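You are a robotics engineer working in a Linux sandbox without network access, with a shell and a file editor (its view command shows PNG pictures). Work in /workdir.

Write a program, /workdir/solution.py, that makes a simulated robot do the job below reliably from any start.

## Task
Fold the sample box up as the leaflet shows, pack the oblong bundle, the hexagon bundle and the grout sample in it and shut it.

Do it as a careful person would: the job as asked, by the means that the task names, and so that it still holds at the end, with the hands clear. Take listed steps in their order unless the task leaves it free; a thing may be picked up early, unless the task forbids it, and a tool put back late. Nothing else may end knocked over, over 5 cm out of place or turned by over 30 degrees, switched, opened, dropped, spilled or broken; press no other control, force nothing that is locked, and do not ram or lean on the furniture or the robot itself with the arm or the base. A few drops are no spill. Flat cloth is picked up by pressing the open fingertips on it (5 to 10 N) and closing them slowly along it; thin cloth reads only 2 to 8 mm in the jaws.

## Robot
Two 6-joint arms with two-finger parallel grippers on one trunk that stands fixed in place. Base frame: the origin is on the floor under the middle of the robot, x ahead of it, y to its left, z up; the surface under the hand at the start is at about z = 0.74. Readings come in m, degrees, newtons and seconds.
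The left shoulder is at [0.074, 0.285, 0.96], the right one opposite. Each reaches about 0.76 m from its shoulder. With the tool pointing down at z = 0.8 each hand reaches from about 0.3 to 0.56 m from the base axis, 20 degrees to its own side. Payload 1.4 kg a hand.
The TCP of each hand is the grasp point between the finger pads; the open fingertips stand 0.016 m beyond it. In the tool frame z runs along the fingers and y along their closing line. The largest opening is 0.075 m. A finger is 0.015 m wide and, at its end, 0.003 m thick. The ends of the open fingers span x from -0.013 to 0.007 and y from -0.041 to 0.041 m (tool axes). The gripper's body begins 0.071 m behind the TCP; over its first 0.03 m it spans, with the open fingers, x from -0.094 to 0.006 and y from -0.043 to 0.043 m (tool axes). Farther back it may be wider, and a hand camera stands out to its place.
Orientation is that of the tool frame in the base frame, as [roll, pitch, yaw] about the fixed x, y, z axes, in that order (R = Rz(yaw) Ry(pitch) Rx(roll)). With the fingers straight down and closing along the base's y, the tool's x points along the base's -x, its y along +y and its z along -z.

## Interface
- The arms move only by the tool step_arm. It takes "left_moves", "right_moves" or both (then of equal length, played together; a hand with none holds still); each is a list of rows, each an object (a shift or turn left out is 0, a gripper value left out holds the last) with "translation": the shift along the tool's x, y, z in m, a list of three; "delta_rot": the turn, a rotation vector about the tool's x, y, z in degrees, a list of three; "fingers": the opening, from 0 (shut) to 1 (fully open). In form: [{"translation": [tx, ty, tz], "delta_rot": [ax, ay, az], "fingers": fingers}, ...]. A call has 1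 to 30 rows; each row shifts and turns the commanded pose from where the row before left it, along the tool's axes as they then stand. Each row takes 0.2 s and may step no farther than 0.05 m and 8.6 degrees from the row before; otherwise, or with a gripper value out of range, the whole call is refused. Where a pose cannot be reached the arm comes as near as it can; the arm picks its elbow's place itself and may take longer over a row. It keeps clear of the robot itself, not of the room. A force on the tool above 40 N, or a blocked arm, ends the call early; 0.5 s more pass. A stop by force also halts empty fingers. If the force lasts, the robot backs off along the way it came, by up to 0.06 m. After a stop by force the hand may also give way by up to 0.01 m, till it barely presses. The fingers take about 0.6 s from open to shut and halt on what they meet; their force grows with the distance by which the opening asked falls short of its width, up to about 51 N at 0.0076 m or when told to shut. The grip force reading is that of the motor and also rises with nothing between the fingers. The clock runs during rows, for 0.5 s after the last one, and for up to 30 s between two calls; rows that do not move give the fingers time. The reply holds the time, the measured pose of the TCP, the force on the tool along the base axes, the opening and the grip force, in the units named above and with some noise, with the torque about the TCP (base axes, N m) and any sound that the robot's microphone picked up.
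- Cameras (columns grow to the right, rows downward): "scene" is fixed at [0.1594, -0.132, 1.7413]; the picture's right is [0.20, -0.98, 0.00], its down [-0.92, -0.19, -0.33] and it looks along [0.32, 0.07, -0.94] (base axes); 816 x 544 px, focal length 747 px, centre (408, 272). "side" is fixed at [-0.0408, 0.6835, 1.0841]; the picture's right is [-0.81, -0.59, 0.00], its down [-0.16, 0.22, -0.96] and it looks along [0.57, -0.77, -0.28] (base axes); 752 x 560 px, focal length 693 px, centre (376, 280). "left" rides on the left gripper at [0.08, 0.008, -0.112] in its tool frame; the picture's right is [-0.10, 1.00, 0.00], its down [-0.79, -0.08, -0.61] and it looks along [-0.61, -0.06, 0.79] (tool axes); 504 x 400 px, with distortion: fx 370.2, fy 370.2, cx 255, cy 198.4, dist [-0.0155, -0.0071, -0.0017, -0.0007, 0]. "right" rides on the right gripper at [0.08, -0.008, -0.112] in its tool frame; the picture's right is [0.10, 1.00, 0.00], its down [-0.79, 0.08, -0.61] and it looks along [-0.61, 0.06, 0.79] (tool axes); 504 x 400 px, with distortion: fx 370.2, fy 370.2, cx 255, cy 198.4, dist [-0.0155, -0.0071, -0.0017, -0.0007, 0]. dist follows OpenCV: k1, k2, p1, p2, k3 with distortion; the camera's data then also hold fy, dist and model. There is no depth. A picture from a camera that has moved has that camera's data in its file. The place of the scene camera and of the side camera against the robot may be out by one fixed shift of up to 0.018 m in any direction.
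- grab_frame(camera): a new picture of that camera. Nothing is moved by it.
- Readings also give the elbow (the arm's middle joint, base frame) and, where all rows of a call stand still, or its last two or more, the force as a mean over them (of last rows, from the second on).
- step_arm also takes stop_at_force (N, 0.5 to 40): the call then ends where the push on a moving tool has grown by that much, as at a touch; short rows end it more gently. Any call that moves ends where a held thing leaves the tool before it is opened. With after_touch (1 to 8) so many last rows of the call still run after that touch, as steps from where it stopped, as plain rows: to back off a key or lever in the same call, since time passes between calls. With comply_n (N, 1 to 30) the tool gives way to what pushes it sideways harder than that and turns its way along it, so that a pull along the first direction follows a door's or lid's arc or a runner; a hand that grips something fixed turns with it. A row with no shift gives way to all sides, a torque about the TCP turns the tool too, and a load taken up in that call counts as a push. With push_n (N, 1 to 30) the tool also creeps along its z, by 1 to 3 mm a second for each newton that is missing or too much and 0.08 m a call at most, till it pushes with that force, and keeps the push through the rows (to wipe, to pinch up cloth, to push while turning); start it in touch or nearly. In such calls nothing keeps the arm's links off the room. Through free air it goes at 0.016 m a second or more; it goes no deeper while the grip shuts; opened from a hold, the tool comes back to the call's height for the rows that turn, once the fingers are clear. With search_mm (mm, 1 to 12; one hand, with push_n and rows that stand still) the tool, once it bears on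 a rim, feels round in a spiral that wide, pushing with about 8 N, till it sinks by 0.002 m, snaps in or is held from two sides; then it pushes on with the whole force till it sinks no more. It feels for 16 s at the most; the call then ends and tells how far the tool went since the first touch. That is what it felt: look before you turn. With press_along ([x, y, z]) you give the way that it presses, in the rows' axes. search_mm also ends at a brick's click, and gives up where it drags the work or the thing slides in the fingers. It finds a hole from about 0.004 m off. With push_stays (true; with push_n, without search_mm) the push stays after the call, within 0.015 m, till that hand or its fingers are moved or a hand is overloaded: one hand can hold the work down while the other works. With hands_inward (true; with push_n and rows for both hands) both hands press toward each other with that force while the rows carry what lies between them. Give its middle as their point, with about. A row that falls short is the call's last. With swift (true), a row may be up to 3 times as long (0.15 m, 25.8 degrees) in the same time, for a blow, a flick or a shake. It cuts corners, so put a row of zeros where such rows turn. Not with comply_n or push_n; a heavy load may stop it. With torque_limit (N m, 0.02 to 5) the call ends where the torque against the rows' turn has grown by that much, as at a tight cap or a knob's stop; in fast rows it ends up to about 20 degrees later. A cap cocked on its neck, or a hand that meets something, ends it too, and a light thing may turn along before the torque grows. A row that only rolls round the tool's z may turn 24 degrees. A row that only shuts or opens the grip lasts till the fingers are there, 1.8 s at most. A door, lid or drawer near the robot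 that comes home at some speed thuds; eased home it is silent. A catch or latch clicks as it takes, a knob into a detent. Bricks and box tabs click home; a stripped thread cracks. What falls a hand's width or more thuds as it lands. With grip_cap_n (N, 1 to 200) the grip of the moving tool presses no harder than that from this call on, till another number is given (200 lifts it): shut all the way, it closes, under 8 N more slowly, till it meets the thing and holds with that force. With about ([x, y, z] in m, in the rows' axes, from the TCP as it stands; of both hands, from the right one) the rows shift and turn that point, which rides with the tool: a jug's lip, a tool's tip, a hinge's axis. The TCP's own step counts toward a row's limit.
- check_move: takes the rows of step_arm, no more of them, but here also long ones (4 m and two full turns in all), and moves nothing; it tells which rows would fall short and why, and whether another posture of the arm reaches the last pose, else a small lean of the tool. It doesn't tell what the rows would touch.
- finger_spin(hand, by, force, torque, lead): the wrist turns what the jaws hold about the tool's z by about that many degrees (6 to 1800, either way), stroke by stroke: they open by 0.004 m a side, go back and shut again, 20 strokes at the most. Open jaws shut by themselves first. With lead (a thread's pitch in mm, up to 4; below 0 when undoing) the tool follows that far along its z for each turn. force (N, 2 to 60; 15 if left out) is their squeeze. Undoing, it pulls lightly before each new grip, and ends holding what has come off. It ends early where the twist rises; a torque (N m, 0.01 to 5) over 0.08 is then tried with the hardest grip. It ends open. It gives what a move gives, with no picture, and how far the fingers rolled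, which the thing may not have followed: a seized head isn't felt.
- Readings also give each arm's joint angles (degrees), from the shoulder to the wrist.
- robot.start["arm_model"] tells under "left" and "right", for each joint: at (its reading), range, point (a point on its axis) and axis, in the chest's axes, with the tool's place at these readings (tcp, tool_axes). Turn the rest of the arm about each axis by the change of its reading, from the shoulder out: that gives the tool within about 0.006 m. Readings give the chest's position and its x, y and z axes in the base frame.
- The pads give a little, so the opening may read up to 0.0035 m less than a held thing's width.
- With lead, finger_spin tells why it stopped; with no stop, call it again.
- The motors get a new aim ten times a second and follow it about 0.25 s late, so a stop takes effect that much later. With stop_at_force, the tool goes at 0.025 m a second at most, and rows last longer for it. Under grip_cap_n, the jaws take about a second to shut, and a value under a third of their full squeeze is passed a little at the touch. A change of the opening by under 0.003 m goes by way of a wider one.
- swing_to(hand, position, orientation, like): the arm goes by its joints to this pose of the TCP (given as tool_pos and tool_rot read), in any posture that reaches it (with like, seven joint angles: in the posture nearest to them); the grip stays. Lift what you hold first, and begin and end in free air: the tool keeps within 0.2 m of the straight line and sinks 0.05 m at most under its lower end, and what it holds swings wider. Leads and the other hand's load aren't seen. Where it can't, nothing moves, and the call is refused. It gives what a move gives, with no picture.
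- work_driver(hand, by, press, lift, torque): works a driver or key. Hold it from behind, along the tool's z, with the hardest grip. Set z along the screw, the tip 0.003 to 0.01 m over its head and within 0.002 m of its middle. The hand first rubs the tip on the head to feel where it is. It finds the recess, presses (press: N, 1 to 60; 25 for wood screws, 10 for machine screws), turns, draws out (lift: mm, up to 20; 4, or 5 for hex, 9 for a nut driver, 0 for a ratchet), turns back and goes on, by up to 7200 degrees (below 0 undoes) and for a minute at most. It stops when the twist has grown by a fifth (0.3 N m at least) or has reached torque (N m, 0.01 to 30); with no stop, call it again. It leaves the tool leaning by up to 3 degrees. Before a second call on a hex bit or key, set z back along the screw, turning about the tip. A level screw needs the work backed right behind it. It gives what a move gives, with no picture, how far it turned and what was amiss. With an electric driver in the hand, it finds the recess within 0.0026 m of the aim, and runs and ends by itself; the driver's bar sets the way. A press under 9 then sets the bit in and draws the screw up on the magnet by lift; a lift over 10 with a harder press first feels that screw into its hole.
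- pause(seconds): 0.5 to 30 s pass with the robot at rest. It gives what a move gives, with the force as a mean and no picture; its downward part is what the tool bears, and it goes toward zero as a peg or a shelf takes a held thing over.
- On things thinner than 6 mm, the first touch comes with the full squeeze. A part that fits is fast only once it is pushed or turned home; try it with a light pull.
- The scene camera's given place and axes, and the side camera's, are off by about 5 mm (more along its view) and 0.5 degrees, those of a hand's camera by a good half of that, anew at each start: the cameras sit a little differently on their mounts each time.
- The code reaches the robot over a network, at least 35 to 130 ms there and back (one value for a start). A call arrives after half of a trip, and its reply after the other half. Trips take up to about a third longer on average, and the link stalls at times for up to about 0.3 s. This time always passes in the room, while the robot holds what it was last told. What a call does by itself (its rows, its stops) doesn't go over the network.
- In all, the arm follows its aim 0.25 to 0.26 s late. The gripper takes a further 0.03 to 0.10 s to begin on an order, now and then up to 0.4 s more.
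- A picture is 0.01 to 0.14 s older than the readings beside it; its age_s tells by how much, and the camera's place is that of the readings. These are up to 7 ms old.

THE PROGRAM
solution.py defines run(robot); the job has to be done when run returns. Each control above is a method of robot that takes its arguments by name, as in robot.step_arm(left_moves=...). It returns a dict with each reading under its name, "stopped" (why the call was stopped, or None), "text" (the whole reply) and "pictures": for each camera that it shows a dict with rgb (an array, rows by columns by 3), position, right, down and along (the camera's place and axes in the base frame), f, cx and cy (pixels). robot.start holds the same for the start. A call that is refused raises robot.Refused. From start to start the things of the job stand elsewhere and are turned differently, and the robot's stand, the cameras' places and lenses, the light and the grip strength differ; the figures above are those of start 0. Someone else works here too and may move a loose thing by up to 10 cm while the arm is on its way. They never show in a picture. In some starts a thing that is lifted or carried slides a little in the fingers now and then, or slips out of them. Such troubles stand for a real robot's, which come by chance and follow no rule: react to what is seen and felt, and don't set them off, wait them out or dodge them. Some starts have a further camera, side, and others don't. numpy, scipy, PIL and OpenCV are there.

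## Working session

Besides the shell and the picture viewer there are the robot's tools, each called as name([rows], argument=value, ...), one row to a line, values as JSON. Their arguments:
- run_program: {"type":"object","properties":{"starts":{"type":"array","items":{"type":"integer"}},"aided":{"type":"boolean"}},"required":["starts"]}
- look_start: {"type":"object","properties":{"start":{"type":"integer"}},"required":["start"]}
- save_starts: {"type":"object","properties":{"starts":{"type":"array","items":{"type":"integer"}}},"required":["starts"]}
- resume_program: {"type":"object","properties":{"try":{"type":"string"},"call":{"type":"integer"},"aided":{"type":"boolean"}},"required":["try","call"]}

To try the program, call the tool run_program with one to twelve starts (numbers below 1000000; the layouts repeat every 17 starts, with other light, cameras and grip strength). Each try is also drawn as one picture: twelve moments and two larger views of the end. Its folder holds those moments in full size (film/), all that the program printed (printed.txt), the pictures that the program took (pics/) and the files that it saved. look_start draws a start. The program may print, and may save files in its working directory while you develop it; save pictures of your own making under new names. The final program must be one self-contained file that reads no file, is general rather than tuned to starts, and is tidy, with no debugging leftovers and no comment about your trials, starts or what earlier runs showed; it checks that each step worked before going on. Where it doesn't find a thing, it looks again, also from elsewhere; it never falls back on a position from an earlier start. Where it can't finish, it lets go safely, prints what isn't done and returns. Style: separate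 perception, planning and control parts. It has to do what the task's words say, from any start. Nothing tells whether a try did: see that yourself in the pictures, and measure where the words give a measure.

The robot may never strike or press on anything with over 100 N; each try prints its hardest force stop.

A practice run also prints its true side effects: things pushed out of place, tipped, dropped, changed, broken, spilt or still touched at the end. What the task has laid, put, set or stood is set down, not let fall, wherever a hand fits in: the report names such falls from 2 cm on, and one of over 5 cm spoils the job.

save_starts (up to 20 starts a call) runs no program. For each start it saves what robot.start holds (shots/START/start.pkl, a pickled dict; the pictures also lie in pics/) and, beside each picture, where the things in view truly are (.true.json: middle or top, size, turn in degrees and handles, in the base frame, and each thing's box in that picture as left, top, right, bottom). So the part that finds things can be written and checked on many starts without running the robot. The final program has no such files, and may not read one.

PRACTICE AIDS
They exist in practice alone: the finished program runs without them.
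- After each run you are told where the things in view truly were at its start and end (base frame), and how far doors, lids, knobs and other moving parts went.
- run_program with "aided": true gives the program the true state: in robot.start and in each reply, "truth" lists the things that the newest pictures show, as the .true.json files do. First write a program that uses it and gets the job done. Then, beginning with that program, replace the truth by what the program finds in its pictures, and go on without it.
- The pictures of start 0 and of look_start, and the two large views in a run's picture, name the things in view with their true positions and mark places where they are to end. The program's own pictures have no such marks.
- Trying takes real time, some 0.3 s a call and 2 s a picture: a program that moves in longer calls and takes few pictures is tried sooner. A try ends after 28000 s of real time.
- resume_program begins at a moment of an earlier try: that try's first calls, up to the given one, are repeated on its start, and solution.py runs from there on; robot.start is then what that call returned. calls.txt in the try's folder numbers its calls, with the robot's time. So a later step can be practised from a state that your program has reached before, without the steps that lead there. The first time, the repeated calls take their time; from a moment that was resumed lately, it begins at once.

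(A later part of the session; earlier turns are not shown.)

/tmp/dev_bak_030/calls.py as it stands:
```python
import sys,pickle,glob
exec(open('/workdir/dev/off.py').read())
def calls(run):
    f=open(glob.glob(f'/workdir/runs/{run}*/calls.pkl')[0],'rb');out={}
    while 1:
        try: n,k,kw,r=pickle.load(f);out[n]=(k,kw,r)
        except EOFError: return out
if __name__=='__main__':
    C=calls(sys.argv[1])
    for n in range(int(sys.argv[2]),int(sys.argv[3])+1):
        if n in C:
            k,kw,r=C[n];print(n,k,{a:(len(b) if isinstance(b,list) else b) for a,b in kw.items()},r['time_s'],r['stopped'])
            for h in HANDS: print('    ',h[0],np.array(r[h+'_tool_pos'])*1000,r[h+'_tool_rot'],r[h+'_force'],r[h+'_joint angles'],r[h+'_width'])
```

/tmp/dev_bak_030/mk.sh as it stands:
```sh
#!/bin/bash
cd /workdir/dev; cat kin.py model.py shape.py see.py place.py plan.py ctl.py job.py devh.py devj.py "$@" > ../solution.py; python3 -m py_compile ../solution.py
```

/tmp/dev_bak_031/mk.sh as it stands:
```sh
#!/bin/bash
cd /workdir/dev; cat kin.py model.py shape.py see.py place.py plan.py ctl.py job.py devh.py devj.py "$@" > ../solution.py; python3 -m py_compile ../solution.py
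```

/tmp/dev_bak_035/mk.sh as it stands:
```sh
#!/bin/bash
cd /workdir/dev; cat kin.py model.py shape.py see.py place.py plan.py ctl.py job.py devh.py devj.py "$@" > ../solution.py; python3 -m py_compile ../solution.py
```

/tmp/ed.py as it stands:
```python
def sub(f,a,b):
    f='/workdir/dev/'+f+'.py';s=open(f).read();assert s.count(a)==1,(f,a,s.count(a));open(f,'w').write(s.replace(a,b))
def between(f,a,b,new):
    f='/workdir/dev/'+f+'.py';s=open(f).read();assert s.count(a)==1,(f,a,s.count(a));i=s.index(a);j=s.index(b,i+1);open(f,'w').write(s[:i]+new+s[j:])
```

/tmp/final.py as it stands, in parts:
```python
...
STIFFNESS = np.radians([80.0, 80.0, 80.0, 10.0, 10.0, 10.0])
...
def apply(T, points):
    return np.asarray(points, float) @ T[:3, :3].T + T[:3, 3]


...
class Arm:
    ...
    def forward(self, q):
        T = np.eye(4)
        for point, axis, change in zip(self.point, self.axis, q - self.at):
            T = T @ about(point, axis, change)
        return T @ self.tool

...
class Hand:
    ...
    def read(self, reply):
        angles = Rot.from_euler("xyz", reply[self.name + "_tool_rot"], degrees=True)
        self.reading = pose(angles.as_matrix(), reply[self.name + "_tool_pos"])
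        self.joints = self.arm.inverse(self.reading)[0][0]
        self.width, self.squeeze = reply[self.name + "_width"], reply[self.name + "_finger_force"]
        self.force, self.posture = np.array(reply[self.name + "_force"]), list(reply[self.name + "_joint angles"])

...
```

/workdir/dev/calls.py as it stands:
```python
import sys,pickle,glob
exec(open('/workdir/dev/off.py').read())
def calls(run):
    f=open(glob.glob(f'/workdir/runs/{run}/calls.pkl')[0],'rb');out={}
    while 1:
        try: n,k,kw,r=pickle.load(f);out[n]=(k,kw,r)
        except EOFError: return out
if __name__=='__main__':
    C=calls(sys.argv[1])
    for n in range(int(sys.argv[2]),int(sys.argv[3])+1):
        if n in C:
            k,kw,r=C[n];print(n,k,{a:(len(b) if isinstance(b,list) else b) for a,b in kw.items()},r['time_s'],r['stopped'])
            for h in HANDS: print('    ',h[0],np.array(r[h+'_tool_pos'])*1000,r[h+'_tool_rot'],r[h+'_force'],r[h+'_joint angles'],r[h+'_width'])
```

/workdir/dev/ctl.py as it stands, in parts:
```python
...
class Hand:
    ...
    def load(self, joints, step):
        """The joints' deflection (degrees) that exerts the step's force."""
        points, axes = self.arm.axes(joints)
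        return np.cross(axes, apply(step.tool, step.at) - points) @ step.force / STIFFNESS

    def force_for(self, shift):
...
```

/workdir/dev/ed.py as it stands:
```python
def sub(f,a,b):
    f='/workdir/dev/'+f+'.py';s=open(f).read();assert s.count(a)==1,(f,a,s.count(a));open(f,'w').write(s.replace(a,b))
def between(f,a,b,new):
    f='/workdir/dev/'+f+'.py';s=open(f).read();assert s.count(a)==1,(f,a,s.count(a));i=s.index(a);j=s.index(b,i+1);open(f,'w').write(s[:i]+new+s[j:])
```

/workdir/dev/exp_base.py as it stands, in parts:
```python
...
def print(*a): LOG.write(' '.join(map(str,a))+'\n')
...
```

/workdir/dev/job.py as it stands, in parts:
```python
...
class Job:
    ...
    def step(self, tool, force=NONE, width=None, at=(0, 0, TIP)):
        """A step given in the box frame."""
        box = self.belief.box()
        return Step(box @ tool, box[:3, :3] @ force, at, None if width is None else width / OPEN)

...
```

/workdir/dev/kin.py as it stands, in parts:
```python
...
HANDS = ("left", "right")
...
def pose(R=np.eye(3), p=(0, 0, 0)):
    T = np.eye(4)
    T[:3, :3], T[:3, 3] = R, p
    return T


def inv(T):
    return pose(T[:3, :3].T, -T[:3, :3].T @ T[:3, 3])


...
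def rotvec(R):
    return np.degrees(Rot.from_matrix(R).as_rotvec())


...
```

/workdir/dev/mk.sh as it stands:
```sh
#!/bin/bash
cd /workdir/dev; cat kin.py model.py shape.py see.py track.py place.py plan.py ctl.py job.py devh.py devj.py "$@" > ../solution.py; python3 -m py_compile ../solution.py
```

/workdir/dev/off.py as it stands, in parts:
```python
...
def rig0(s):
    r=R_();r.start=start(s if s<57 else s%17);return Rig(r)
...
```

```bash
cd /workdir/dev; cat > an9.py <<'E'
import sys
exec(open('/workdir/dev/calls.py').read().split("if __name__")[0])
for run in sys.argv[1:]:
    C=calls(run);rig=rig0(0);cmd={};out=[]
    import pickle
    st=None
    for n in sorted(C):
        k,kw,r=C[n]
        if 'left_tool_pos' not in r: continue
        for h in HANDS:
            H=rig.hands[h];prev=H.reading;H.read(r)
            if h not in cmd: cmd[h]=None
            if k=='step_arm' and h+'_moves' in kw and cmd[h] is not None:
                for row in kw[h+'_moves']:
                    cmd[h]=cmd[h]@pose(Rot.from_rotvec(row['delta_rot'],degrees=True).as_matrix(),row['translation'])
                ref=prev if r['stopped'] else H.reading
                D=inv(ref)@cmd[h];d,a=np.linalg.norm(D[:3,3]),np.linalg.norm(rotvec(D[:3,:3]))
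                out.append((max(d/.125,a/23),n,h[0],round(d,3),round(a,1),(r['stopped'] or '')[:50]))
            if cmd[h] is None or r['stopped'] or k=='swing_to': cmd[h]=H.reading
    print(run,[o[1:] for o in sorted(out)[-4:]],[o[1:] for o in out if 'blocked' in o[-1] or 'arm was' in o[-1]])
E
python3 an9.py 045_start25 045_start26 045_start24 045_start23; sed -n '/def strained/,/^$/p' kin.py; grep -n "^STIFFNESS" *.py
```

```text
045_start25 [(622, 'r', np.float64(0.119), np.float64(18.5), ''), (241, 'r', np.float64(0.119), np.float64(17.1), ''), (625, 'r', np.float64(0.124), np.float64(20.0), ''), (626, 'r', np.float64(0.13), np.float64(21.7), 'stopped in row 1 (right hand): the arm was blocked')] [(626, 'l', np.float64(0.052), np.float64(8.3), 'stopped in row 1 (right hand): the arm was blocked'), (626, 'r', np.float64(0.13), np.float64(21.7), 'stopped in row 1 (right hand): the arm was blocked')]
045_start26 [(631, 'r', np.float64(0.123), np.float64(20.2), ''), (634, 'r', np.float64(0.124), np.float64(20.1), 'stopped in row 1 (right hand): the arm was blocked'), (633, 'r', np.float64(0.125), np.float64(20.3), ''), (632, 'r', np.float64(0.125), np.float64(20.4), '')] [(634, 'l', np.float64(0.029), np.float64(4.6), 'stopped in row 1 (right hand): the arm was blocked'), (634, 'r', np.float64(0.124), np.float64(20.1), 'stopped in row 1 (right hand): the arm was blocked')]
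045_start24 [(186, 'l', np.float64(0.099), np.float64(17.4), ''), (207, 'l', np.float64(0.099), np.float64(17.4), ''), (522, 'l', np.float64(0.102), np.float64(19.4), ''), (195, 'l', np.float64(0.105), np.float64(18.5), '')] []
    def strained(self, tools, force):
        """The poses to command so that the soft joints exert this force at these poses."""
        shoulder, elbow, _, neck, wrist, motor = self.inverse(tools)[2].transpose(1, 0, 2)
        normal = unit(np.cross(Z, wrist - self.point[0]))
        joints = [(self.point[0] + 0 * wrist, Z + 0 * wrist), (shoulder, normal), (elbow, normal), (neck, normal),
                  (wrist, unit(wrist - motor)), (wrist, tools[:, :3, 2])]
        out = tools.copy()
        for (point, axis), stiffness in list(zip(joints, STIFFNESS))[::-1]:
            give = np.radians(np.cross(axis, tools[:, :3, 3] - point) @ force / stiffness)
            R = Rot.from_rotvec(axis * give[:, None]).as_matrix()
            out[:, :3, :3] = R @ out[:, :3, :3]
            out[:, :3, 3] = point + np.einsum("nij,nj->ni", R, out[:, :3, 3] - point)
        return out
kin.py:21:STIFFNESS = np.radians([80.0, 80.0, 80.0, 10.0, 10.0, 10.0])Traceback (most recent call last):
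  File "/workdir/dev/an9.py", line 4, in <module>
    C=calls(run);rig=rig0(0);cmd={};out=[]
  File "<string>", line 4, in calls
IndexError: list index out of range
```

```bash
cd /workdir/dev; python3 - <<'E'
exec(open('/workdir/dev/ed.py').read())
sub('ctl','''        """The joints' deflection (degrees) that exerts the step's force."""
        points, axes = self.arm.axes(joints)
        return np.cross(axes, apply(step.tool, step.at) - points) @ step.force / STIFFNESS
''','''        """The joints' deflection (degrees) that exerts the step's force, short of what counts as a blocked arm."""
        points, axes = self.arm.axes(joints)
        load = np.cross(axes, apply(step.tool, step.at) - points) @ step.force / STIFFNESS
        lead = inv(self.arm.forward(joints)) @ self.arm.forward(joints + load)
        return load / max(1, np.linalg.norm(lead[:3, 3]) / 0.113, np.linalg.norm(rotvec(lead[:3, :3])) / 22)
''')
E
./mk.sh
```

```text
(no output)
```

run_program(starts=[110,114,115,116,117,118,127,144], aided=true)

```text
start 110: the program ran to its end; ended at 1136 s after 1023 calls; force stops 1, the hardest at 40 N; side effects: none; picture: runs/048_start110/film.png
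truly, at the start (base frame, m): sample box middle [0.395, 0.108, 0.741], turned 39.0 degrees; oblong bundle middle [0.495, -0.144, 0.75], turned -123.0 degrees; sample box inside top [0.394, 0.11, 0.743], turned 39.0 degrees; hexagon bundle middle [0.321, -0.141, 0.75], turned 14.0 degrees; grout sample middle [0.515, -0.251, 0.755], turned -102.0 degrees; sample box left side middle [0.304, 0.035, 0.741], turned to 0.0 degrees (shut 90.0, open 0.0); sample box left back ear middle [0.237, 0.118, 0.741], turned to 0.0 degrees (shut 90.0, open 0.0); sample box back wall middle [0.328, 0.192, 0.741], turned to -0.0 degrees (shut 90.0, open 0.0); sample box left front ear middle [0.371, -0.049, 0.741], turned to -0.0 degrees (shut 90.0, open 0.0); sample box front wall middle [0.462, 0.024, 0.741], turned to -0.0 degrees (shut 90.0, open 0.0); sample box wall top middle [0.48, 0.002, 0.741], turned to -0.0 degrees (shut 90.0, open 0.0); sample box right side middle [0.487, 0.181, 0.741], turned to -0.0 degrees (shut 90.0, open 0.0); sample box inner wall middle [0.498, -0.02, 0.741], turned to -0.0 degrees (shut 90.0, open 0.0); sample box left lid wing middle [0.179, 0.208, 0.741], turned to 0.0 degrees (shut 90.0, open 0.0); sample box lid middle [0.264, 0.272, 0.741], turned to -0.0 degrees (shut 90.0, open 0.0); sample box right back ear middle [0.42, 0.265, 0.741], turned to 0.0 degrees (shut 90.0, open 0.0)
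truly, at the end (base frame, m): sample box middle [0.422, -0.068, 0.741], turned 1.0 degrees; oblong bundle middle [0.457, -0.055, 0.753], turned -89.0 degrees; sample box inside top [0.422, -0.066, 0.743], turned 1.0 degrees; hexagon bundle middle [0.388, -0.031, 0.753], turned -38.0 degrees; grout sample middle [0.388, -0.091, 0.758], turned 139.0 degrees; sample box wall top middle [0.424, -0.146, 0.792], turned to 90.7 degrees (shut 90.0, open 0.0); sample box lid middle [0.422, -0.061, 0.791], turned to 93.6 degrees (shut 90.0, open 0.0); sample box lid flap middle [0.424, -0.138, 0.768], turned to 86.1 degrees (shut 90.0, open 0.0); sample box inner wall middle [0.424, -0.142, 0.767], turned to 88.5 degrees (shut 90.0, open 0.0); sample box front wall middle [0.424, -0.149, 0.767], turned to 89.4 degrees (shut 90.0, open 0.0); sample box left front ear middle [0.361, -0.147, 0.767], turned to 89.6 degrees (shut 90.0, open 0.0); sample box right front ear middle [0.486, -0.145, 0.767], turned to 89.6 degrees (shut 90.0, open 0.0); sample box left lid wing middle [0.339, -0.065, 0.771], turned to 100.7 degrees (shut 90.0, open 0.0); sample box left side middle [0.331, -0.069, 0.767], turned to 89.5 degrees (shut 90.0, open 0.0); sample box right lid wing middle [0.506, -0.062, 0.771], turned to 99.6 degrees (shut 90.0, open 0.0); sample box right side middle [0.514, -0.066, 0.767], turned to 89.5 degrees (shut 90.0, open 0.0)
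truly, parts that move: sample box left side turns from 90 (shut) to 0 (open) degrees: 0 at the start, 0 to 150 on the way, 89.5 at the end; sample box left back ear turns from 90 (shut) to 0 (open) degrees: 0 at the start, -41.7 to 150.3 on the way, 89.4 at the end; sample box back wall turns from 90 (shut) to 0 (open) degrees: -0 at the start, -0.9 to 90.5 on the way, 87.6 at the end; sample box left front ear turns from 90 (shut) to 0 (open) degrees: -0 at the start, -36.7 to 149.9 on the way, 89.6 at the end; sample box front wall turns from 90 (shut) to 0 (open) degrees: -0 at the start, -0.3 to 90.5 on the way, 89.4 at the end; sample box wall top turns from 90 (shut) to 0 (open) degrees: -0 at the start, -0 to 97.1 on the way, 90.7 at the end; sample box right side turns from 90 (shut) to 0 (open) degrees: -0 at the start, -0 to 155.6 on the way, 89.5 at the end; sample box inner wall turns from 90 (shut) to 0 (open) degrees: -0 at the start, -0.1 to 107.8 on the way, 88.5 at the end

start 114: the program ran to its end; ended at 1241 s after 1044 calls; force stops 0; side effects: none; picture: runs/048_start114/film.png
truly, at the start (base frame, m): sample box middle [0.442, 0.177, 0.741], turned 17.0 degrees; oblong bundle middle [0.546, -0.121, 0.75], turned -170.0 degrees; sample box inside top [0.441, 0.178, 0.743], turned 17.0 degrees; hexagon bundle middle [0.39, -0.095, 0.75], turned -179.0 degrees; grout sample middle [0.476, -0.206, 0.755], turned 151.0 degrees; sample box left side middle [0.329, 0.143, 0.741], turned to 0.0 degrees (shut 90.0, open 0.0); sample box left front ear middle [0.361, 0.04, 0.741], turned to -0.0 degrees (shut 90.0, open 0.0); sample box left back ear middle [0.299, 0.245, 0.741], turned to 0.0 degrees (shut 90.0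, open 0.0); sample box front wall middle [0.473, 0.074, 0.741], turned to -0.0 degrees (shut 90.0, open 0.0); sample box inner wall middle [0.489, 0.019, 0.741], turned to -0.0 degrees (shut 90.0, open 0.0); sample box wall top middle [0.481, 0.046, 0.741], turned to -0.0 degrees (shut 90.0, open 0.0); sample box back wall middle [0.411, 0.279, 0.741], turned to -0.0 degrees (shut 90.0, open 0.0); sample box left lid wing middle [0.278, 0.349, 0.741], turned to 0.0 degrees (shut 90.0, open 0.0); sample box lid middle [0.381, 0.377, 0.741], turned to -0.0 degrees (shut 90.0, open 0.0); sample box right side middle [0.554, 0.21, 0.741], turned to 0.0 degrees (shut 90.0, open 0.0); sample box right front ear middle [0.585, 0.107, 0.741], turned to -0.0 degrees (shut 90.0, open 0.0)
truly, at the end (base frame, m): sample box middle [0.43, -0.075, 0.741], turned 1.0 degrees; oblong bundle middle [0.467, -0.066, 0.753], turned -90.0 degrees; sample box inside top [0.43, -0.073, 0.743], turned 1.0 degrees; hexagon bundle middle [0.395, -0.036, 0.753], turned -160.0 degrees; grout sample middle [0.393, -0.094, 0.758], turned -129.0 degrees; sample box wall top middle [0.431, -0.153, 0.793], turned to 88.1 degrees (shut 90.0, open 0.0); sample box lid middle [0.43, -0.068, 0.789], turned to 94.7 degrees (shut 90.0, open 0.0); sample box inner wall middle [0.431, -0.15, 0.768], turned to 91.1 degrees (shut 90.0, open 0.0); sample box front wall middle [0.431, -0.157, 0.767], turned to 89.4 degrees (shut 90.0, open 0.0); sample box lid flap middle [0.431, -0.145, 0.765], turned to 85.0 degrees (shut 90.0, open 0.0); sample box left front ear middle [0.369, -0.154, 0.767], turned to 89.6 degrees (shut 90.0, open 0.0); sample box right front ear middle [0.493, -0.153, 0.767], turned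 to 89.6 degrees (shut 90.0, open 0.0); sample box left lid wing middle [0.347, -0.071, 0.77], turned to 101.6 degrees (shut 90.0, open 0.0); sample box left side middle [0.339, -0.076, 0.767], turned to 90.7 degrees (shut 90.0, open 0.0); sample box right lid wing middle [0.515, -0.069, 0.769], turned to 95.1 degrees (shut 90.0, open 0.0); sample box left back ear middle [0.367, 0.003, 0.767], turned to 89.5 degrees (shut 90.0, open 0.0)
truly, parts that move: sample box left side turns from 90 (shut) to 0 (open) degrees: 0 at the start, 0 to 159.9 on the way, 90.7 at the end; sample box left front ear turns from 90 (shut) to 0 (open) degrees: -0 at the start, -73.9 to 150.1 on the way, 89.6 at the end; sample box left back ear turns from 90 (shut) to 0 (open) degrees: 0 at the start, -75.2 to 149.3 on the way, 89.5 at the end; sample box front wall turns from 90 (shut) to 0 (open) degrees: -0 at the start, -0.3 to 90.6 on the way, 89.4 at the end; sample box inner wall turns from 90 (shut) to 0 (open) degrees: -0 at the start, -0 to 135.4 on the way, 91.1 at the end; sample box wall top turns from 90 (shut) to 0 (open) degrees: -0 at the start, -0 to 90.1 on the way, 88.1 at the end; sample box back wall turns from 90 (shut) to 0 (open) degrees: -0 at the start, -0.9 to 90.5 on the way, 87.7 at the end; sample box left lid wing turns from 90 (shut) to 0 (open) degrees: 0 at the start, 0 to 170.6 on the way, 101.6 at the end

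start 115: the program ran to its end; ended at 1229 s after 1042 calls; force stops 0; side effects: none; picture: runs/048_start115/film.png
truly, at the start (base frame, m): sample box middle [0.439, -0.007, 0.741], turned 19.0 degrees; oblong bundle middle [0.417, -0.363, 0.75], turned 164.0 degrees; sample box inside top [0.438, -0.006, 0.743], turned 19.0 degrees; hexagon bundle middle [0.395, -0.261, 0.75], turned 23.0 degrees; grout sample middle [0.685, -0.225, 0.755], turned 172.0 degrees; sample box left back ear middle [0.293, 0.056, 0.741], turned to 0.0 degrees (shut 90.0, open 0.0); sample box left side middle [0.328, -0.045, 0.741], turned to 0.0 degrees (shut 90.0, open 0.0); sample box left lid wing middle [0.269, 0.159, 0.741], turned to 0.0 degrees (shut 90.0, open 0.0); sample box back wall middle [0.404, 0.094, 0.741], turned to -0.0 degrees (shut 90.0, open 0.0); sample box left front ear middle [0.363, -0.147, 0.741], turned to -0.0 degrees (shut 90.0, open 0.0); sample box lid middle [0.371, 0.191, 0.741], turned to -0.0 degrees (shut 90.0, open 0.0); sample box front wall middle [0.473, -0.109, 0.741], turned to -0.0 degrees (shut 90.0, open 0.0); sample box wall top middle [0.483, -0.136, 0.741], turned to -0.0 degrees (shut 90.0, open 0.0); sample box right back ear middle [0.515, 0.132, 0.741], turned to 0.0 degrees (shut 90.0, open 0.0); sample box right side middle [0.549, 0.031, 0.741], turned to 0.0 degrees (shut 90.0, open 0.0); sample box inner wall middle [0.492, -0.163, 0.741], turned to -0.0 degrees (shut 90.0, open 0.0)
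truly, at the end (base frame, m): sample box middle [0.442, -0.063, 0.741], turned 1.0 degrees; sample box inside top [0.442, -0.061, 0.743], turned 1.0 degrees; hexagon bundle middle [0.405, -0.023, 0.753], turned -39.0 degrees; grout sample middle [0.408, -0.085, 0.758], turned 158.0 degrees; sample box wall top middle [0.444, -0.142, 0.793], turned to 82.6 degrees (shut 90.0, open 0.0); sample box lid middle [0.442, -0.056, 0.79], turned to 94.1 degrees (shut 90.0, open 0.0); sample box inner wall middle [0.444, -0.138, 0.768], turned to 96.5 degrees (shut 90.0, open 0.0); sample box front wall middle [0.444, -0.145, 0.767], turned to 89.5 degrees (shut 90.0, open 0.0); sample box lid flap middle [0.444, -0.133, 0.767], turned to 85.6 degrees (shut 90.0, open 0.0); sample box left front ear middle [0.382, -0.143, 0.767], turned to 89.6 degrees (shut 90.0, open 0.0); sample box right front ear middle [0.506, -0.14, 0.767], turned to 89.6 degrees (shut 90.0, open 0.0); sample box left lid wing middle [0.359, -0.06, 0.771], turned to 100.1 degrees (shut 90.0, open 0.0); sample box left side middle [0.351, -0.065, 0.767], turned to 90.7 degrees (shut 90.0, open 0.0); sample box right lid wing middle [0.527, -0.057, 0.77], turned to 96.0 degrees (shut 90.0, open 0.0); sample box right side middle [0.534, -0.061, 0.767], turned to 89.6 degrees (shut 90.0, open 0.0); sample box back wall middle [0.441, 0.019, 0.767], turned to 87.7 degrees (shut 90.0, open 0.0)
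truly, parts that move: sample box left back ear turns from 90 (shut) to 0 (open) degrees: 0 at the start, -30.6 to 149.7 on the way, 89.5 at the end; sample box left side turns from 90 (shut) to 0 (open) degrees: 0 at the start, 0 to 147.7 on the way, 90.7 at the end; sample box left lid wing turns from 90 (shut) to 0 (open) degrees: 0 at the start, 0 to 169 on the way, 100.1 at the end; sample box back wall turns from 90 (shut) to 0 (open) degrees: -0 at the start, -1 to 90.5 on the way, 87.7 at the end; sample box left front ear turns from 90 (shut) to 0 (open) degrees: -0 at the start, -30.6 to 150.3 on the way, 89.6 at the end; sample box lid turns from 90 (shut) to 0 (open) degrees: -0 at the start, -0.5 to 94.1 on the way, 94.1 at the end; sample box front wall turns from 90 (shut) to 0 (open) degrees: -0 at the start, -0.3 to 90.6 on the way, 89.5 at the end; sample box wall top turns from 90 (shut) to 0 (open) degrees: -0 at the start, -0 to 83.8 on the way, 82.6 at the end

start 116: the program ran to its end; ended at 1295 s after 1045 calls; force stops 1, the hardest at 40 N; side effects: none; picture: runs/048_start116/film.png
truly, at the start (base frame, m): sample box middle [0.319, 0.077, 0.741], turned -16.0 degrees; oblong bundle middle [0.438, -0.375, 0.75], turned -168.0 degrees; sample box inside top [0.319, 0.079, 0.743], turned -16.0 degrees; hexagon bundle middle [0.422, -0.221, 0.75], turned -175.0 degrees; grout sample middle [0.462, -0.143, 0.755], turned -177.0 degrees; sample box inner wall middle [0.275, -0.081, 0.741], turned to -0.0 degrees (shut 90.0, open 0.0); sample box left side middle [0.206, 0.109, 0.741], turned to -0.0 degrees (shut 90.0, open 0.0); sample box front wall middle [0.29, -0.026, 0.741], turned to -0.0 degrees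 (shut 90.0, open 0.0); sample box right front ear middle [0.403, -0.058, 0.741], turned to -0.0 degrees (shut 90.0, open 0.0); sample box wall top middle [0.282, -0.054, 0.741], turned to -0.0 degrees (shut 90.0, open 0.0); sample box left front ear middle [0.177, 0.005, 0.741], turned to -0.0 degrees (shut 90.0, open 0.0); sample box back wall middle [0.348, 0.181, 0.741], turned to -0.0 degrees (shut 90.0, open 0.0); sample box left back ear middle [0.235, 0.212, 0.741], turned to 0.0 degrees (shut 90.0, open 0.0); sample box right side middle [0.432, 0.046, 0.741], turned to 0.0 degrees (shut 90.0, open 0.0); sample box right back ear middle [0.46, 0.149, 0.741], turned to 0.0 degrees (shut 90.0, open 0.0); sample box lid middle [0.375, 0.279, 0.741], turned to 0.0 degrees (shut 90.0, open 0.0)
truly, at the end (base frame, m): sample box middle [0.427, -0.061, 0.741], turned 1.0 degrees; oblong bundle middle [0.39, -0.052, 0.753], turned -89.0 degrees; sample box inside top [0.427, -0.059, 0.743], turned 1.0 degrees; hexagon bundle middle [0.462, -0.021, 0.753], turned -61.0 degrees; grout sample middle [0.464, -0.083, 0.758], turned -18.0 degrees; sample box wall top middle [0.429, -0.139, 0.793], turned to 86.8 degrees (shut 90.0, open 0.0); sample box lid middle [0.427, -0.054, 0.79], turned to 93.8 degrees (shut 90.0, open 0.0); sample box inner wall middle [0.429, -0.136, 0.768], turned to 92.4 degrees (shut 90.0, open 0.0); sample box lid flap middle [0.429, -0.131, 0.767], turned to 85.9 degrees (shut 90.0, open 0.0); sample box front wall middle [0.429, -0.143, 0.767], turned to 89.4 degrees (shut 90.0, open 0.0); sample box left front ear middle [0.367, -0.141, 0.767], turned to 89.6 degrees (shut 90.0, open 0.0); sample box right front ear middle [0.491,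 -0.138, 0.767], turned to 89.6 degrees (shut 90.0, open 0.0); sample box left lid wing middle [0.345, -0.058, 0.771], turned to 102.4 degrees (shut 90.0, open 0.0); sample box left side middle [0.336, -0.063, 0.767], turned to 89.5 degrees (shut 90.0, open 0.0); sample box right lid wing middle [0.511, -0.055, 0.771], turned to 99.0 degrees (shut 90.0, open 0.0); sample box right side middle [0.519, -0.059, 0.767], turned to 90.0 degrees (shut 90.0, open 0.0)
truly, parts that move: sample box inner wall turns from 90 (shut) to 0 (open) degrees: -0 at the start, -0.1 to 136.9 on the way, 92.4 at the end; sample box left side turns from 90 (shut) to 0 (open) degrees: -0 at the start, -0 to 146.2 on the way, 89.5 at the end; sample box front wall turns from 90 (shut) to 0 (open) degrees: -0 at the start, -0.3 to 90.6 on the way, 89.4 at the end; sample box right front ear turns from 90 (shut) to 0 (open) degrees: -0 at the start, -65.3 to 150.1 on the way, 89.6 at the end; sample box wall top turns from 90 (shut) to 0 (open) degrees: -0 at the start, -0 to 88.2 on the way, 86.8 at the end; sample box left front ear turns from 90 (shut) to 0 (open) degrees: -0 at the start, -25.3 to 150.3 on the way, 89.6 at the end; sample box back wall turns from 90 (shut) to 0 (open) degrees: -0 at the start, -1.8 to 90.5 on the way, 87.7 at the end; sample box left back ear turns from 90 (shut) to 0 (open) degrees: 0 at the start, -27.9 to 149.6 on the way, 89.4 at the end

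start 117: the program ran to its end; ended at 1266 s after 1087 calls; force stops 0; side effects: none; picture: runs/048_start117/film.png
truly, at the start (base frame, m): sample box middle [0.359, 0.051, 0.741], turned 15.0 degrees; oblong bundle middle [0.294, -0.271, 0.75], turned -34.0 degrees; sample box inside top [0.358, 0.053, 0.743], turned 15.0 degrees; hexagon bundle middle [0.466, -0.243, 0.75], turned -144.0 degrees; grout sample middle [0.249, -0.162, 0.755], turned 117.0 degrees; sample box left side middle [0.246, 0.02, 0.741], turned to 0.0 degrees (shut 90.0, open 0.0); sample box left back ear middle [0.218, 0.123, 0.741], turned to 0.0 degrees (shut 90.0, open 0.0); sample box back wall middle [0.33, 0.154, 0.741], turned to -0.0 degrees (shut 90.0, open 0.0); sample box left front ear middle [0.275, -0.084, 0.741], turned to -0.0 degrees (shut 90.0, open 0.0); sample box front wall middle [0.387, -0.052, 0.741], turned to -0.0 degrees (shut 90.0, open 0.0); sample box wall top middle [0.395, -0.08, 0.741], turned to -0.0 degrees (shut 90.0, open 0.0); sample box left lid wing middle [0.199, 0.227, 0.741], turned to 0.0 degrees (shut 90.0, open 0.0); sample box inner wall middle [0.403, -0.108, 0.741], turned to -0.0 degrees (shut 90.0, open 0.0); sample box right side middle [0.472, 0.082, 0.741], turned to 0.0 degrees (shut 90.0, open 0.0); sample box lid middle [0.303, 0.253, 0.741], turned to 0.0 degrees (shut 90.0, open 0.0); sample box right back ear middle [0.443, 0.185, 0.741], turned to 0.0 degrees (shut 90.0, open 0.0)
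truly, at the end (base frame, m): sample box middle [0.397, -0.103, 0.741], turned 8.0 degrees; oblong bundle middle [0.359, -0.098, 0.753], turned -81.0 degrees; sample box inside top [0.397, -0.101, 0.743], turned 8.0 degrees; hexagon bundle middle [0.428, -0.059, 0.753], turned 11.0 degrees; grout sample middle [0.436, -0.122, 0.758], turned -95.0 degrees; sample box wall top middle [0.409, -0.181, 0.793], turned to 80.6 degrees (shut 90.0, open 0.0); sample box lid flap middle [0.407, -0.173, 0.771], turned to 87.2 degrees (shut 90.0, open 0.0); sample box lid middle [0.396, -0.096, 0.792], turned to 92.5 degrees (shut 90.0, open 0.0); sample box inner wall middle [0.408, -0.177, 0.768], turned to 98.5 degrees (shut 90.0, open 0.0); sample box front wall middle [0.409, -0.184, 0.767], turned to 89.5 degrees (shut 90.0, open 0.0); sample box left front ear middle [0.347, -0.19, 0.767], turned to 89.6 degrees (shut 90.0, open 0.0); sample box right front ear middle [0.47, -0.172, 0.767], turned to 89.6 degrees (shut 90.0, open 0.0); sample box left lid wing middle [0.313, -0.111, 0.773], turned to 96.5 degrees (shut 90.0, open 0.0); sample box left side middle [0.306, -0.116, 0.767], turned to 89.5 degrees (shut 90.0, open 0.0); sample box right lid wing middle [0.48, -0.087, 0.773], turned to 97.8 degrees (shut 90.0, open 0.0); sample box right side middle [0.488, -0.09, 0.767], turned to 89.5 degrees (shut 90.0, open 0.0)
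truly, parts that move: sample box left side turns from 90 (shut) to 0 (open) degrees: 0 at the start, 0 to 145.8 on the way, 89.5 at the end; sample box left back ear turns from 90 (shut) to 0 (open) degrees: 0 at the start, -26.8 to 149.3 on the way, 89.4 at the end; sample box back wall turns from 90 (shut) to 0 (open) degrees: -0 at the start, -3.3 to 90.5 on the way, 87.5 at the end; sample box left front ear turns from 90 (shut) to 0 (open) degrees: -0 at the start, -24.9 to 150.1 on the way, 89.6 at the end; sample box front wall turns from 90 (shut) to 0 (open) degrees: -0 at the start, -0.3 to 90.6 on the way, 89.5 at the end; sample box wall top turns from 90 (shut) to 0 (open) degrees: -0 at the start, -0 to 81.4 on the way, 80.6 at the end; sample box left lid wing turns from 90 (shut) to 0 (open) degrees: 0 at the start, 0 to 168.1 on the way, 96.5 at the end; sample box inner wall turns from 90 (shut) to 0 (open) degrees: -0 at the start, -0 to 128.4 on the way, 98.5 at the end

start 118: the program ran to its end; ended at 1372 s after 1125 calls; force stops 0; side effects: none; picture: runs/048_start118/film.png
truly, at the start (base frame, m): sample box middle [0.352, 0.128, 0.741], turned 44.0 degrees; oblong bundle middle [0.527, -0.093, 0.75], turned -17.0 degrees; sample box inside top [0.351, 0.13, 0.743], turned 44.0 degrees; hexagon bundle middle [0.624, -0.027, 0.75], turned 105.0 degrees; grout sample middle [0.289, -0.089, 0.755], turned 103.0 degrees; sample box left front ear middle [0.343, -0.03, 0.741], turned to -0.0 degrees (shut 90.0, open 0.0); sample box back wall middle [0.277, 0.205, 0.741], turned to -0.0 degrees (shut 90.0, open 0.0); sample box left side middle [0.268, 0.047, 0.741], turned to 0.0 degrees (shut 90.0, open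 0.0); sample box left back ear middle [0.194, 0.123, 0.741], turned to 0.0 degrees (shut 90.0, open 0.0); sample box front wall middle [0.427, 0.051, 0.741], turned to -0.0 degrees (shut 90.0, open 0.0); sample box right side middle [0.436, 0.21, 0.741], turned to 0.0 degrees (shut 90.0, open 0.0); sample box wall top middle [0.447, 0.031, 0.741], turned to -0.0 degrees (shut 90.0, open 0.0); sample box inner wall middle [0.467, 0.01, 0.741], turned to -0.0 degrees (shut 90.0, open 0.0); sample box right back ear middle [0.362, 0.286, 0.741], turned to 0.0 degrees (shut 90.0, open 0.0); sample box lid middle [0.206, 0.278, 0.741], turned to 0.0 degrees (shut 90.0, open 0.0); sample box right front ear middle [0.511, 0.133, 0.741], turned to -0.0 degrees (shut 90.0, open 0.0)
truly, at the end (base frame, m): sample box middle [0.38, -0.067, 0.741], turned 1.0 degrees; oblong bundle middle [0.344, -0.057, 0.753], turned 91.0 degrees; sample box inside top [0.38, -0.065, 0.743], turned 1.0 degrees; hexagon bundle middle [0.415, -0.029, 0.753], turned 62.0 degrees; grout sample middle [0.417, -0.089, 0.758], turned 64.0 degrees; sample box wall top middle [0.381, -0.145, 0.792], turned to 90.8 degrees (shut 90.0, open 0.0); sample box lid middle [0.38, -0.06, 0.792], turned to 92.7 degrees (shut 90.0, open 0.0); sample box lid flap middle [0.381, -0.137, 0.771], turned to 87.0 degrees (shut 90.0, open 0.0); sample box inner wall middle [0.381, -0.141, 0.767], turned to 88.4 degrees (shut 90.0, open 0.0); sample box front wall middle [0.382, -0.148, 0.767], turned to 89.4 degrees (shut 90.0, open 0.0); sample box right front ear middle [0.444, -0.144, 0.767], turned to 89.6 degrees (shut 90.0, open 0.0); sample box left front ear middle [0.319, -0.146, 0.767], turned to 89.6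 degrees (shut 90.0, open 0.0); sample box right lid wing middle [0.464, -0.061, 0.773], turned to 98.9 degrees (shut 90.0, open 0.0); sample box left lid wing middle [0.297, -0.065, 0.773], turned to 103.1 degrees (shut 90.0, open 0.0); sample box right side middle [0.471, -0.065, 0.767], turned to 90.0 degrees (shut 90.0, open 0.0); sample box left side middle [0.288, -0.069, 0.767], turned to 89.6 degrees (shut 90.0, open 0.0)
truly, parts that move: sample box left front ear turns from 90 (shut) to 0 (open) degrees: -0 at the start, -27.3 to 149.9 on the way, 89.6 at the end; sample box back wall turns from 90 (shut) to 0 (open) degrees: -0 at the start, -2.4 to 90.5 on the way, 87.6 at the end; sample box left side turns from 90 (shut) to 0 (open) degrees: 0 at the start, 0 to 147.4 on the way, 89.6 at the end; sample box left back ear turns from 90 (shut) to 0 (open) degrees: 0 at the start, -30.8 to 149 on the way, 89.4 at the end; sample box front wall turns from 90 (shut) to 0 (open) degrees: -0 at the start, -0.3 to 90.5 on the way, 89.4 at the end; sample box right side turns from 90 (shut) to 0 (open) degrees: 0 at the start, 0 to 159.4 on the way, 90 at the end; sample box wall top turns from 90 (shut) to 0 (open) degrees: -0 at the start, -0 to 96.7 on the way, 90.8 at the end; sample box inner wall turns from 90 (shut) to 0 (open) degrees: -0 at the start, -0 to 108.3 on the way, 88.4 at the end

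start 127: the program ran to its end; ended at 1273 s after 1036 calls; force stops 2, the hardest at 40 N; side effects: none; picture: runs/048_start127/film.png
truly, at the start (base frame, m): sample box middle [0.395, 0.108, 0.741], turned 39.0 degrees; oblong bundle middle [0.495, -0.144, 0.75], turned -123.0 degrees; sample box inside top [0.394, 0.11, 0.743], turned 39.0 degrees; hexagon bundle middle [0.321, -0.141, 0.75], turned 14.0 degrees; grout sample middle [0.515, -0.251, 0.755], turned -102.0 degrees; sample box back wall middle [0.328, 0.192, 0.741], turned to -0.0 degrees (shut 90.0, open 0.0); sample box left back ear middle [0.237, 0.118, 0.741], turned to 0.0 degrees (shut 90.0, open 0.0); sample box left side middle [0.304, 0.035, 0.741], turned to 0.0 degrees (shut 90.0, open 0.0); sample box left front ear middle [0.371, -0.049, 0.741], turned to -0.0 degrees (shut 90.0, open 0.0); sample box lid middle [0.264, 0.272, 0.741], turned to -0.0 degrees (shut 90.0, open 0.0); sample box left lid wing middle [0.179, 0.208, 0.741], turned to 0.0 degrees (shut 90.0, open 0.0); sample box front wall middle [0.462, 0.024, 0.741], turned to -0.0 degrees (shut 90.0, open 0.0); sample box right back ear middle [0.42, 0.265, 0.741], turned to 0.0 degrees (shut 90.0, open 0.0); sample box right side middle [0.487, 0.181, 0.741], turned to -0.0 degrees (shut 90.0, open 0.0); sample box wall top middle [0.48, 0.002, 0.741], turned to -0.0 degrees (shut 90.0, open 0.0); sample box right lid wing middle [0.346, 0.341, 0.741], turned to 0.0 degrees (shut 90.0, open 0.0)
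truly, at the end (base frame, m): sample box middle [0.423, -0.067, 0.741], turned 1.0 degrees; oblong bundle middle [0.459, -0.057, 0.753], turned -89.0 degrees; sample box inside top [0.423, -0.066, 0.743], turned 1.0 degrees; hexagon bundle middle [0.388, -0.027, 0.753], turned 20.0 degrees; grout sample middle [0.389, -0.089, 0.758], turned 79.0 degrees; sample box wall top middle [0.425, -0.146, 0.793], turned to 90.4 degrees (shut 90.0, open 0.0); sample box lid middle [0.423, -0.06, 0.79], turned to 93.8 degrees (shut 90.0, open 0.0); sample box lid flap middle [0.425, -0.138, 0.767], turned to 85.9 degrees (shut 90.0, open 0.0); sample box inner wall middle [0.425, -0.142, 0.767], turned to 88.8 degrees (shut 90.0, open 0.0); sample box front wall middle [0.425, -0.149, 0.767], turned to 89.4 degrees (shut 90.0, open 0.0); sample box left front ear middle [0.362, -0.147, 0.767], turned to 89.6 degrees (shut 90.0, open 0.0); sample box right front ear middle [0.487, -0.144, 0.767], turned to 89.6 degrees (shut 90.0, open 0.0); sample box left lid wing middle [0.34, -0.065, 0.771], turned to 100.5 degrees (shut 90.0, open 0.0); sample box left side middle [0.331, -0.069, 0.767], turned to 89.7 degrees (shut 90.0, open 0.0); sample box right lid wing middle [0.506, -0.061, 0.771], turned to 100.3 degrees (shut 90.0, open 0.0); sample box right side middle [0.515, -0.065, 0.767], turned to 89.5 degrees (shut 90.0, open 0.0)
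truly, parts that move: sample box back wall turns from 90 (shut) to 0 (open) degrees: -0 at the start, -0.6 to 90.5 on the way, 87.7 at the end; sample box left back ear turns from 90 (shut) to 0 (open) degrees: 0 at the start, -60.6 to 149.8 on the way, 89.5 at the end; sample box left side turns from 90 (shut) to 0 (open) degrees: 0 at the start, 0 to 155.3 on the way, 89.7 at the end; sample box left front ear turns from 90 (shut) to 0 (open) degrees: -0 at the start, -55.8 to 151.3 on the way, 89.6 at the end; sample box lid turns from 90 (shut) to 0 (open) degrees: -0 at the start, -0.5 to 93.8 on the way, 93.8 at the end; sample box left lid wing turns from 90 (shut) to 0 (open) degrees: 0 at the start, 0 to 168.4 on the way, 100.5 at the end; sample box front wall turns from 90 (shut) to 0 (open) degrees: -0 at the start, -0.3 to 90.5 on the way, 89.4 at the end; sample box right back ear turns from 90 (shut) to 0 (open) degrees: 0 at the start, -54.6 to 150.4 on the way, 89.5 at the end

start 144: the program ran to its end; ended at 1176 s after 1007 calls; force stops 1, the hardest at 40 N; side effects: none; picture: runs/048_start144/film.png
truly, at the start (base frame, m): sample box middle [0.395, 0.108, 0.741], turned 39.0 degrees; oblong bundle middle [0.495, -0.144, 0.75], turned -123.0 degrees; sample box inside top [0.394, 0.11, 0.743], turned 39.0 degrees; hexagon bundle middle [0.321, -0.141, 0.75], turned 14.0 degrees; grout sample middle [0.515, -0.251, 0.755], turned -102.0 degrees; sample box left back ear middle [0.237, 0.118, 0.741], turned to 0.0 degrees (shut 90.0, open 0.0); sample box back wall middle [0.328, 0.192, 0.741], turned to -0.0 degrees (shut 90.0, open 0.0); sample box left side middle [0.304, 0.035, 0.741], turned to 0.0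 degrees (shut 90.0, open 0.0); sample box left lid wing middle [0.179, 0.208, 0.741], turned to 0.0 degrees (shut 90.0, open 0.0); sample box lid middle [0.264, 0.272, 0.741], turned to -0.0 degrees (shut 90.0, open 0.0); sample box left front ear middle [0.371, -0.049, 0.741], turned to -0.0 degrees (shut 90.0, open 0.0); sample box front wall middle [0.462, 0.024, 0.741], turned to -0.0 degrees (shut 90.0, open 0.0); sample box right back ear middle [0.42, 0.265, 0.741], turned to 0.0 degrees (shut 90.0, open 0.0); sample box right side middle [0.487, 0.181, 0.741], turned to -0.0 degrees (shut 90.0, open 0.0); sample box wall top middle [0.48, 0.002, 0.741], turned to -0.0 degrees (shut 90.0, open 0.0); sample box right lid wing middle [0.346, 0.341, 0.741], turned to 0.0 degrees (shut 90.0, open 0.0)
truly, at the end (base frame, m): sample box middle [0.427, -0.077, 0.741], turned 0.0 degrees; oblong bundle middle [0.39, -0.068, 0.753], turned -90.0 degrees; sample box inside top [0.427, -0.075, 0.743], turned 0.0 degrees; hexagon bundle middle [0.461, -0.038, 0.753], turned 119.0 degrees; grout sample middle [0.463, -0.096, 0.758], turned 87.0 degrees; sample box wall top middle [0.426, -0.155, 0.793], turned to 82.3 degrees (shut 90.0, open 0.0); sample box lid middle [0.427, -0.07, 0.789], turned to 94.6 degrees (shut 90.0, open 0.0); sample box inner wall middle [0.426, -0.152, 0.768], turned to 96.8 degrees (shut 90.0, open 0.0); sample box front wall middle [0.426, -0.159, 0.767], turned to 89.5 degrees (shut 90.0, open 0.0); sample box lid flap middle [0.426, -0.147, 0.765], turned to 85.1 degrees (shut 90.0, open 0.0); sample box left front ear middle [0.364, -0.155, 0.767], turned to 89.6 degrees (shut 90.0, open 0.0); sample box right front ear middle [0.488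, -0.156, 0.767], turned to 89.6 degrees (shut 90.0, open 0.0); sample box left lid wing middle [0.343, -0.072, 0.77], turned to 99.9 degrees (shut 90.0, open 0.0); sample box left side middle [0.335, -0.076, 0.767], turned to 90.2 degrees (shut 90.0, open 0.0); sample box right lid wing middle [0.511, -0.073, 0.77], turned to 98.6 degrees (shut 90.0, open 0.0); sample box right side middle [0.518, -0.077, 0.767], turned to 90.1 degrees (shut 90.0, open 0.0)
truly, parts that move: sample box left back ear turns from 90 (shut) to 0 (open) degrees: 0 at the start, -60.3 to 150 on the way, 89.5 at the end; sample box back wall turns from 90 (shut) to 0 (open) degrees: -0 at the start, -0.4 to 90.5 on the way, 87.7 at the end; sample box left side turns from 90 (shut) to 0 (open) degrees: 0 at the start, 0 to 155.2 on the way, 90.2 at the end; sample box left lid wing turns from 90 (shut) to 0 (open) degrees: 0 at the start, 0 to 167.1 on the way, 99.9 at the end; sample box lid turns from 90 (shut) to 0 (open) degrees: -0 at the start, -0.5 to 94.6 on the way, 94.6 at the end; sample box left front ear turns from 90 (shut) to 0 (open) degrees: -0 at the start, -55.3 to 150.5 on the way, 89.6 at the end; sample box front wall turns from 90 (shut) to 0 (open) degrees: -0 at the start, -0.3 to 90.6 on the way, 89.5 at the end; sample box right back ear turns from 90 (shut) to 0 (open) degrees: 0 at the start, -56.9 to 149.9 on the way, 89.5 at the end
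```

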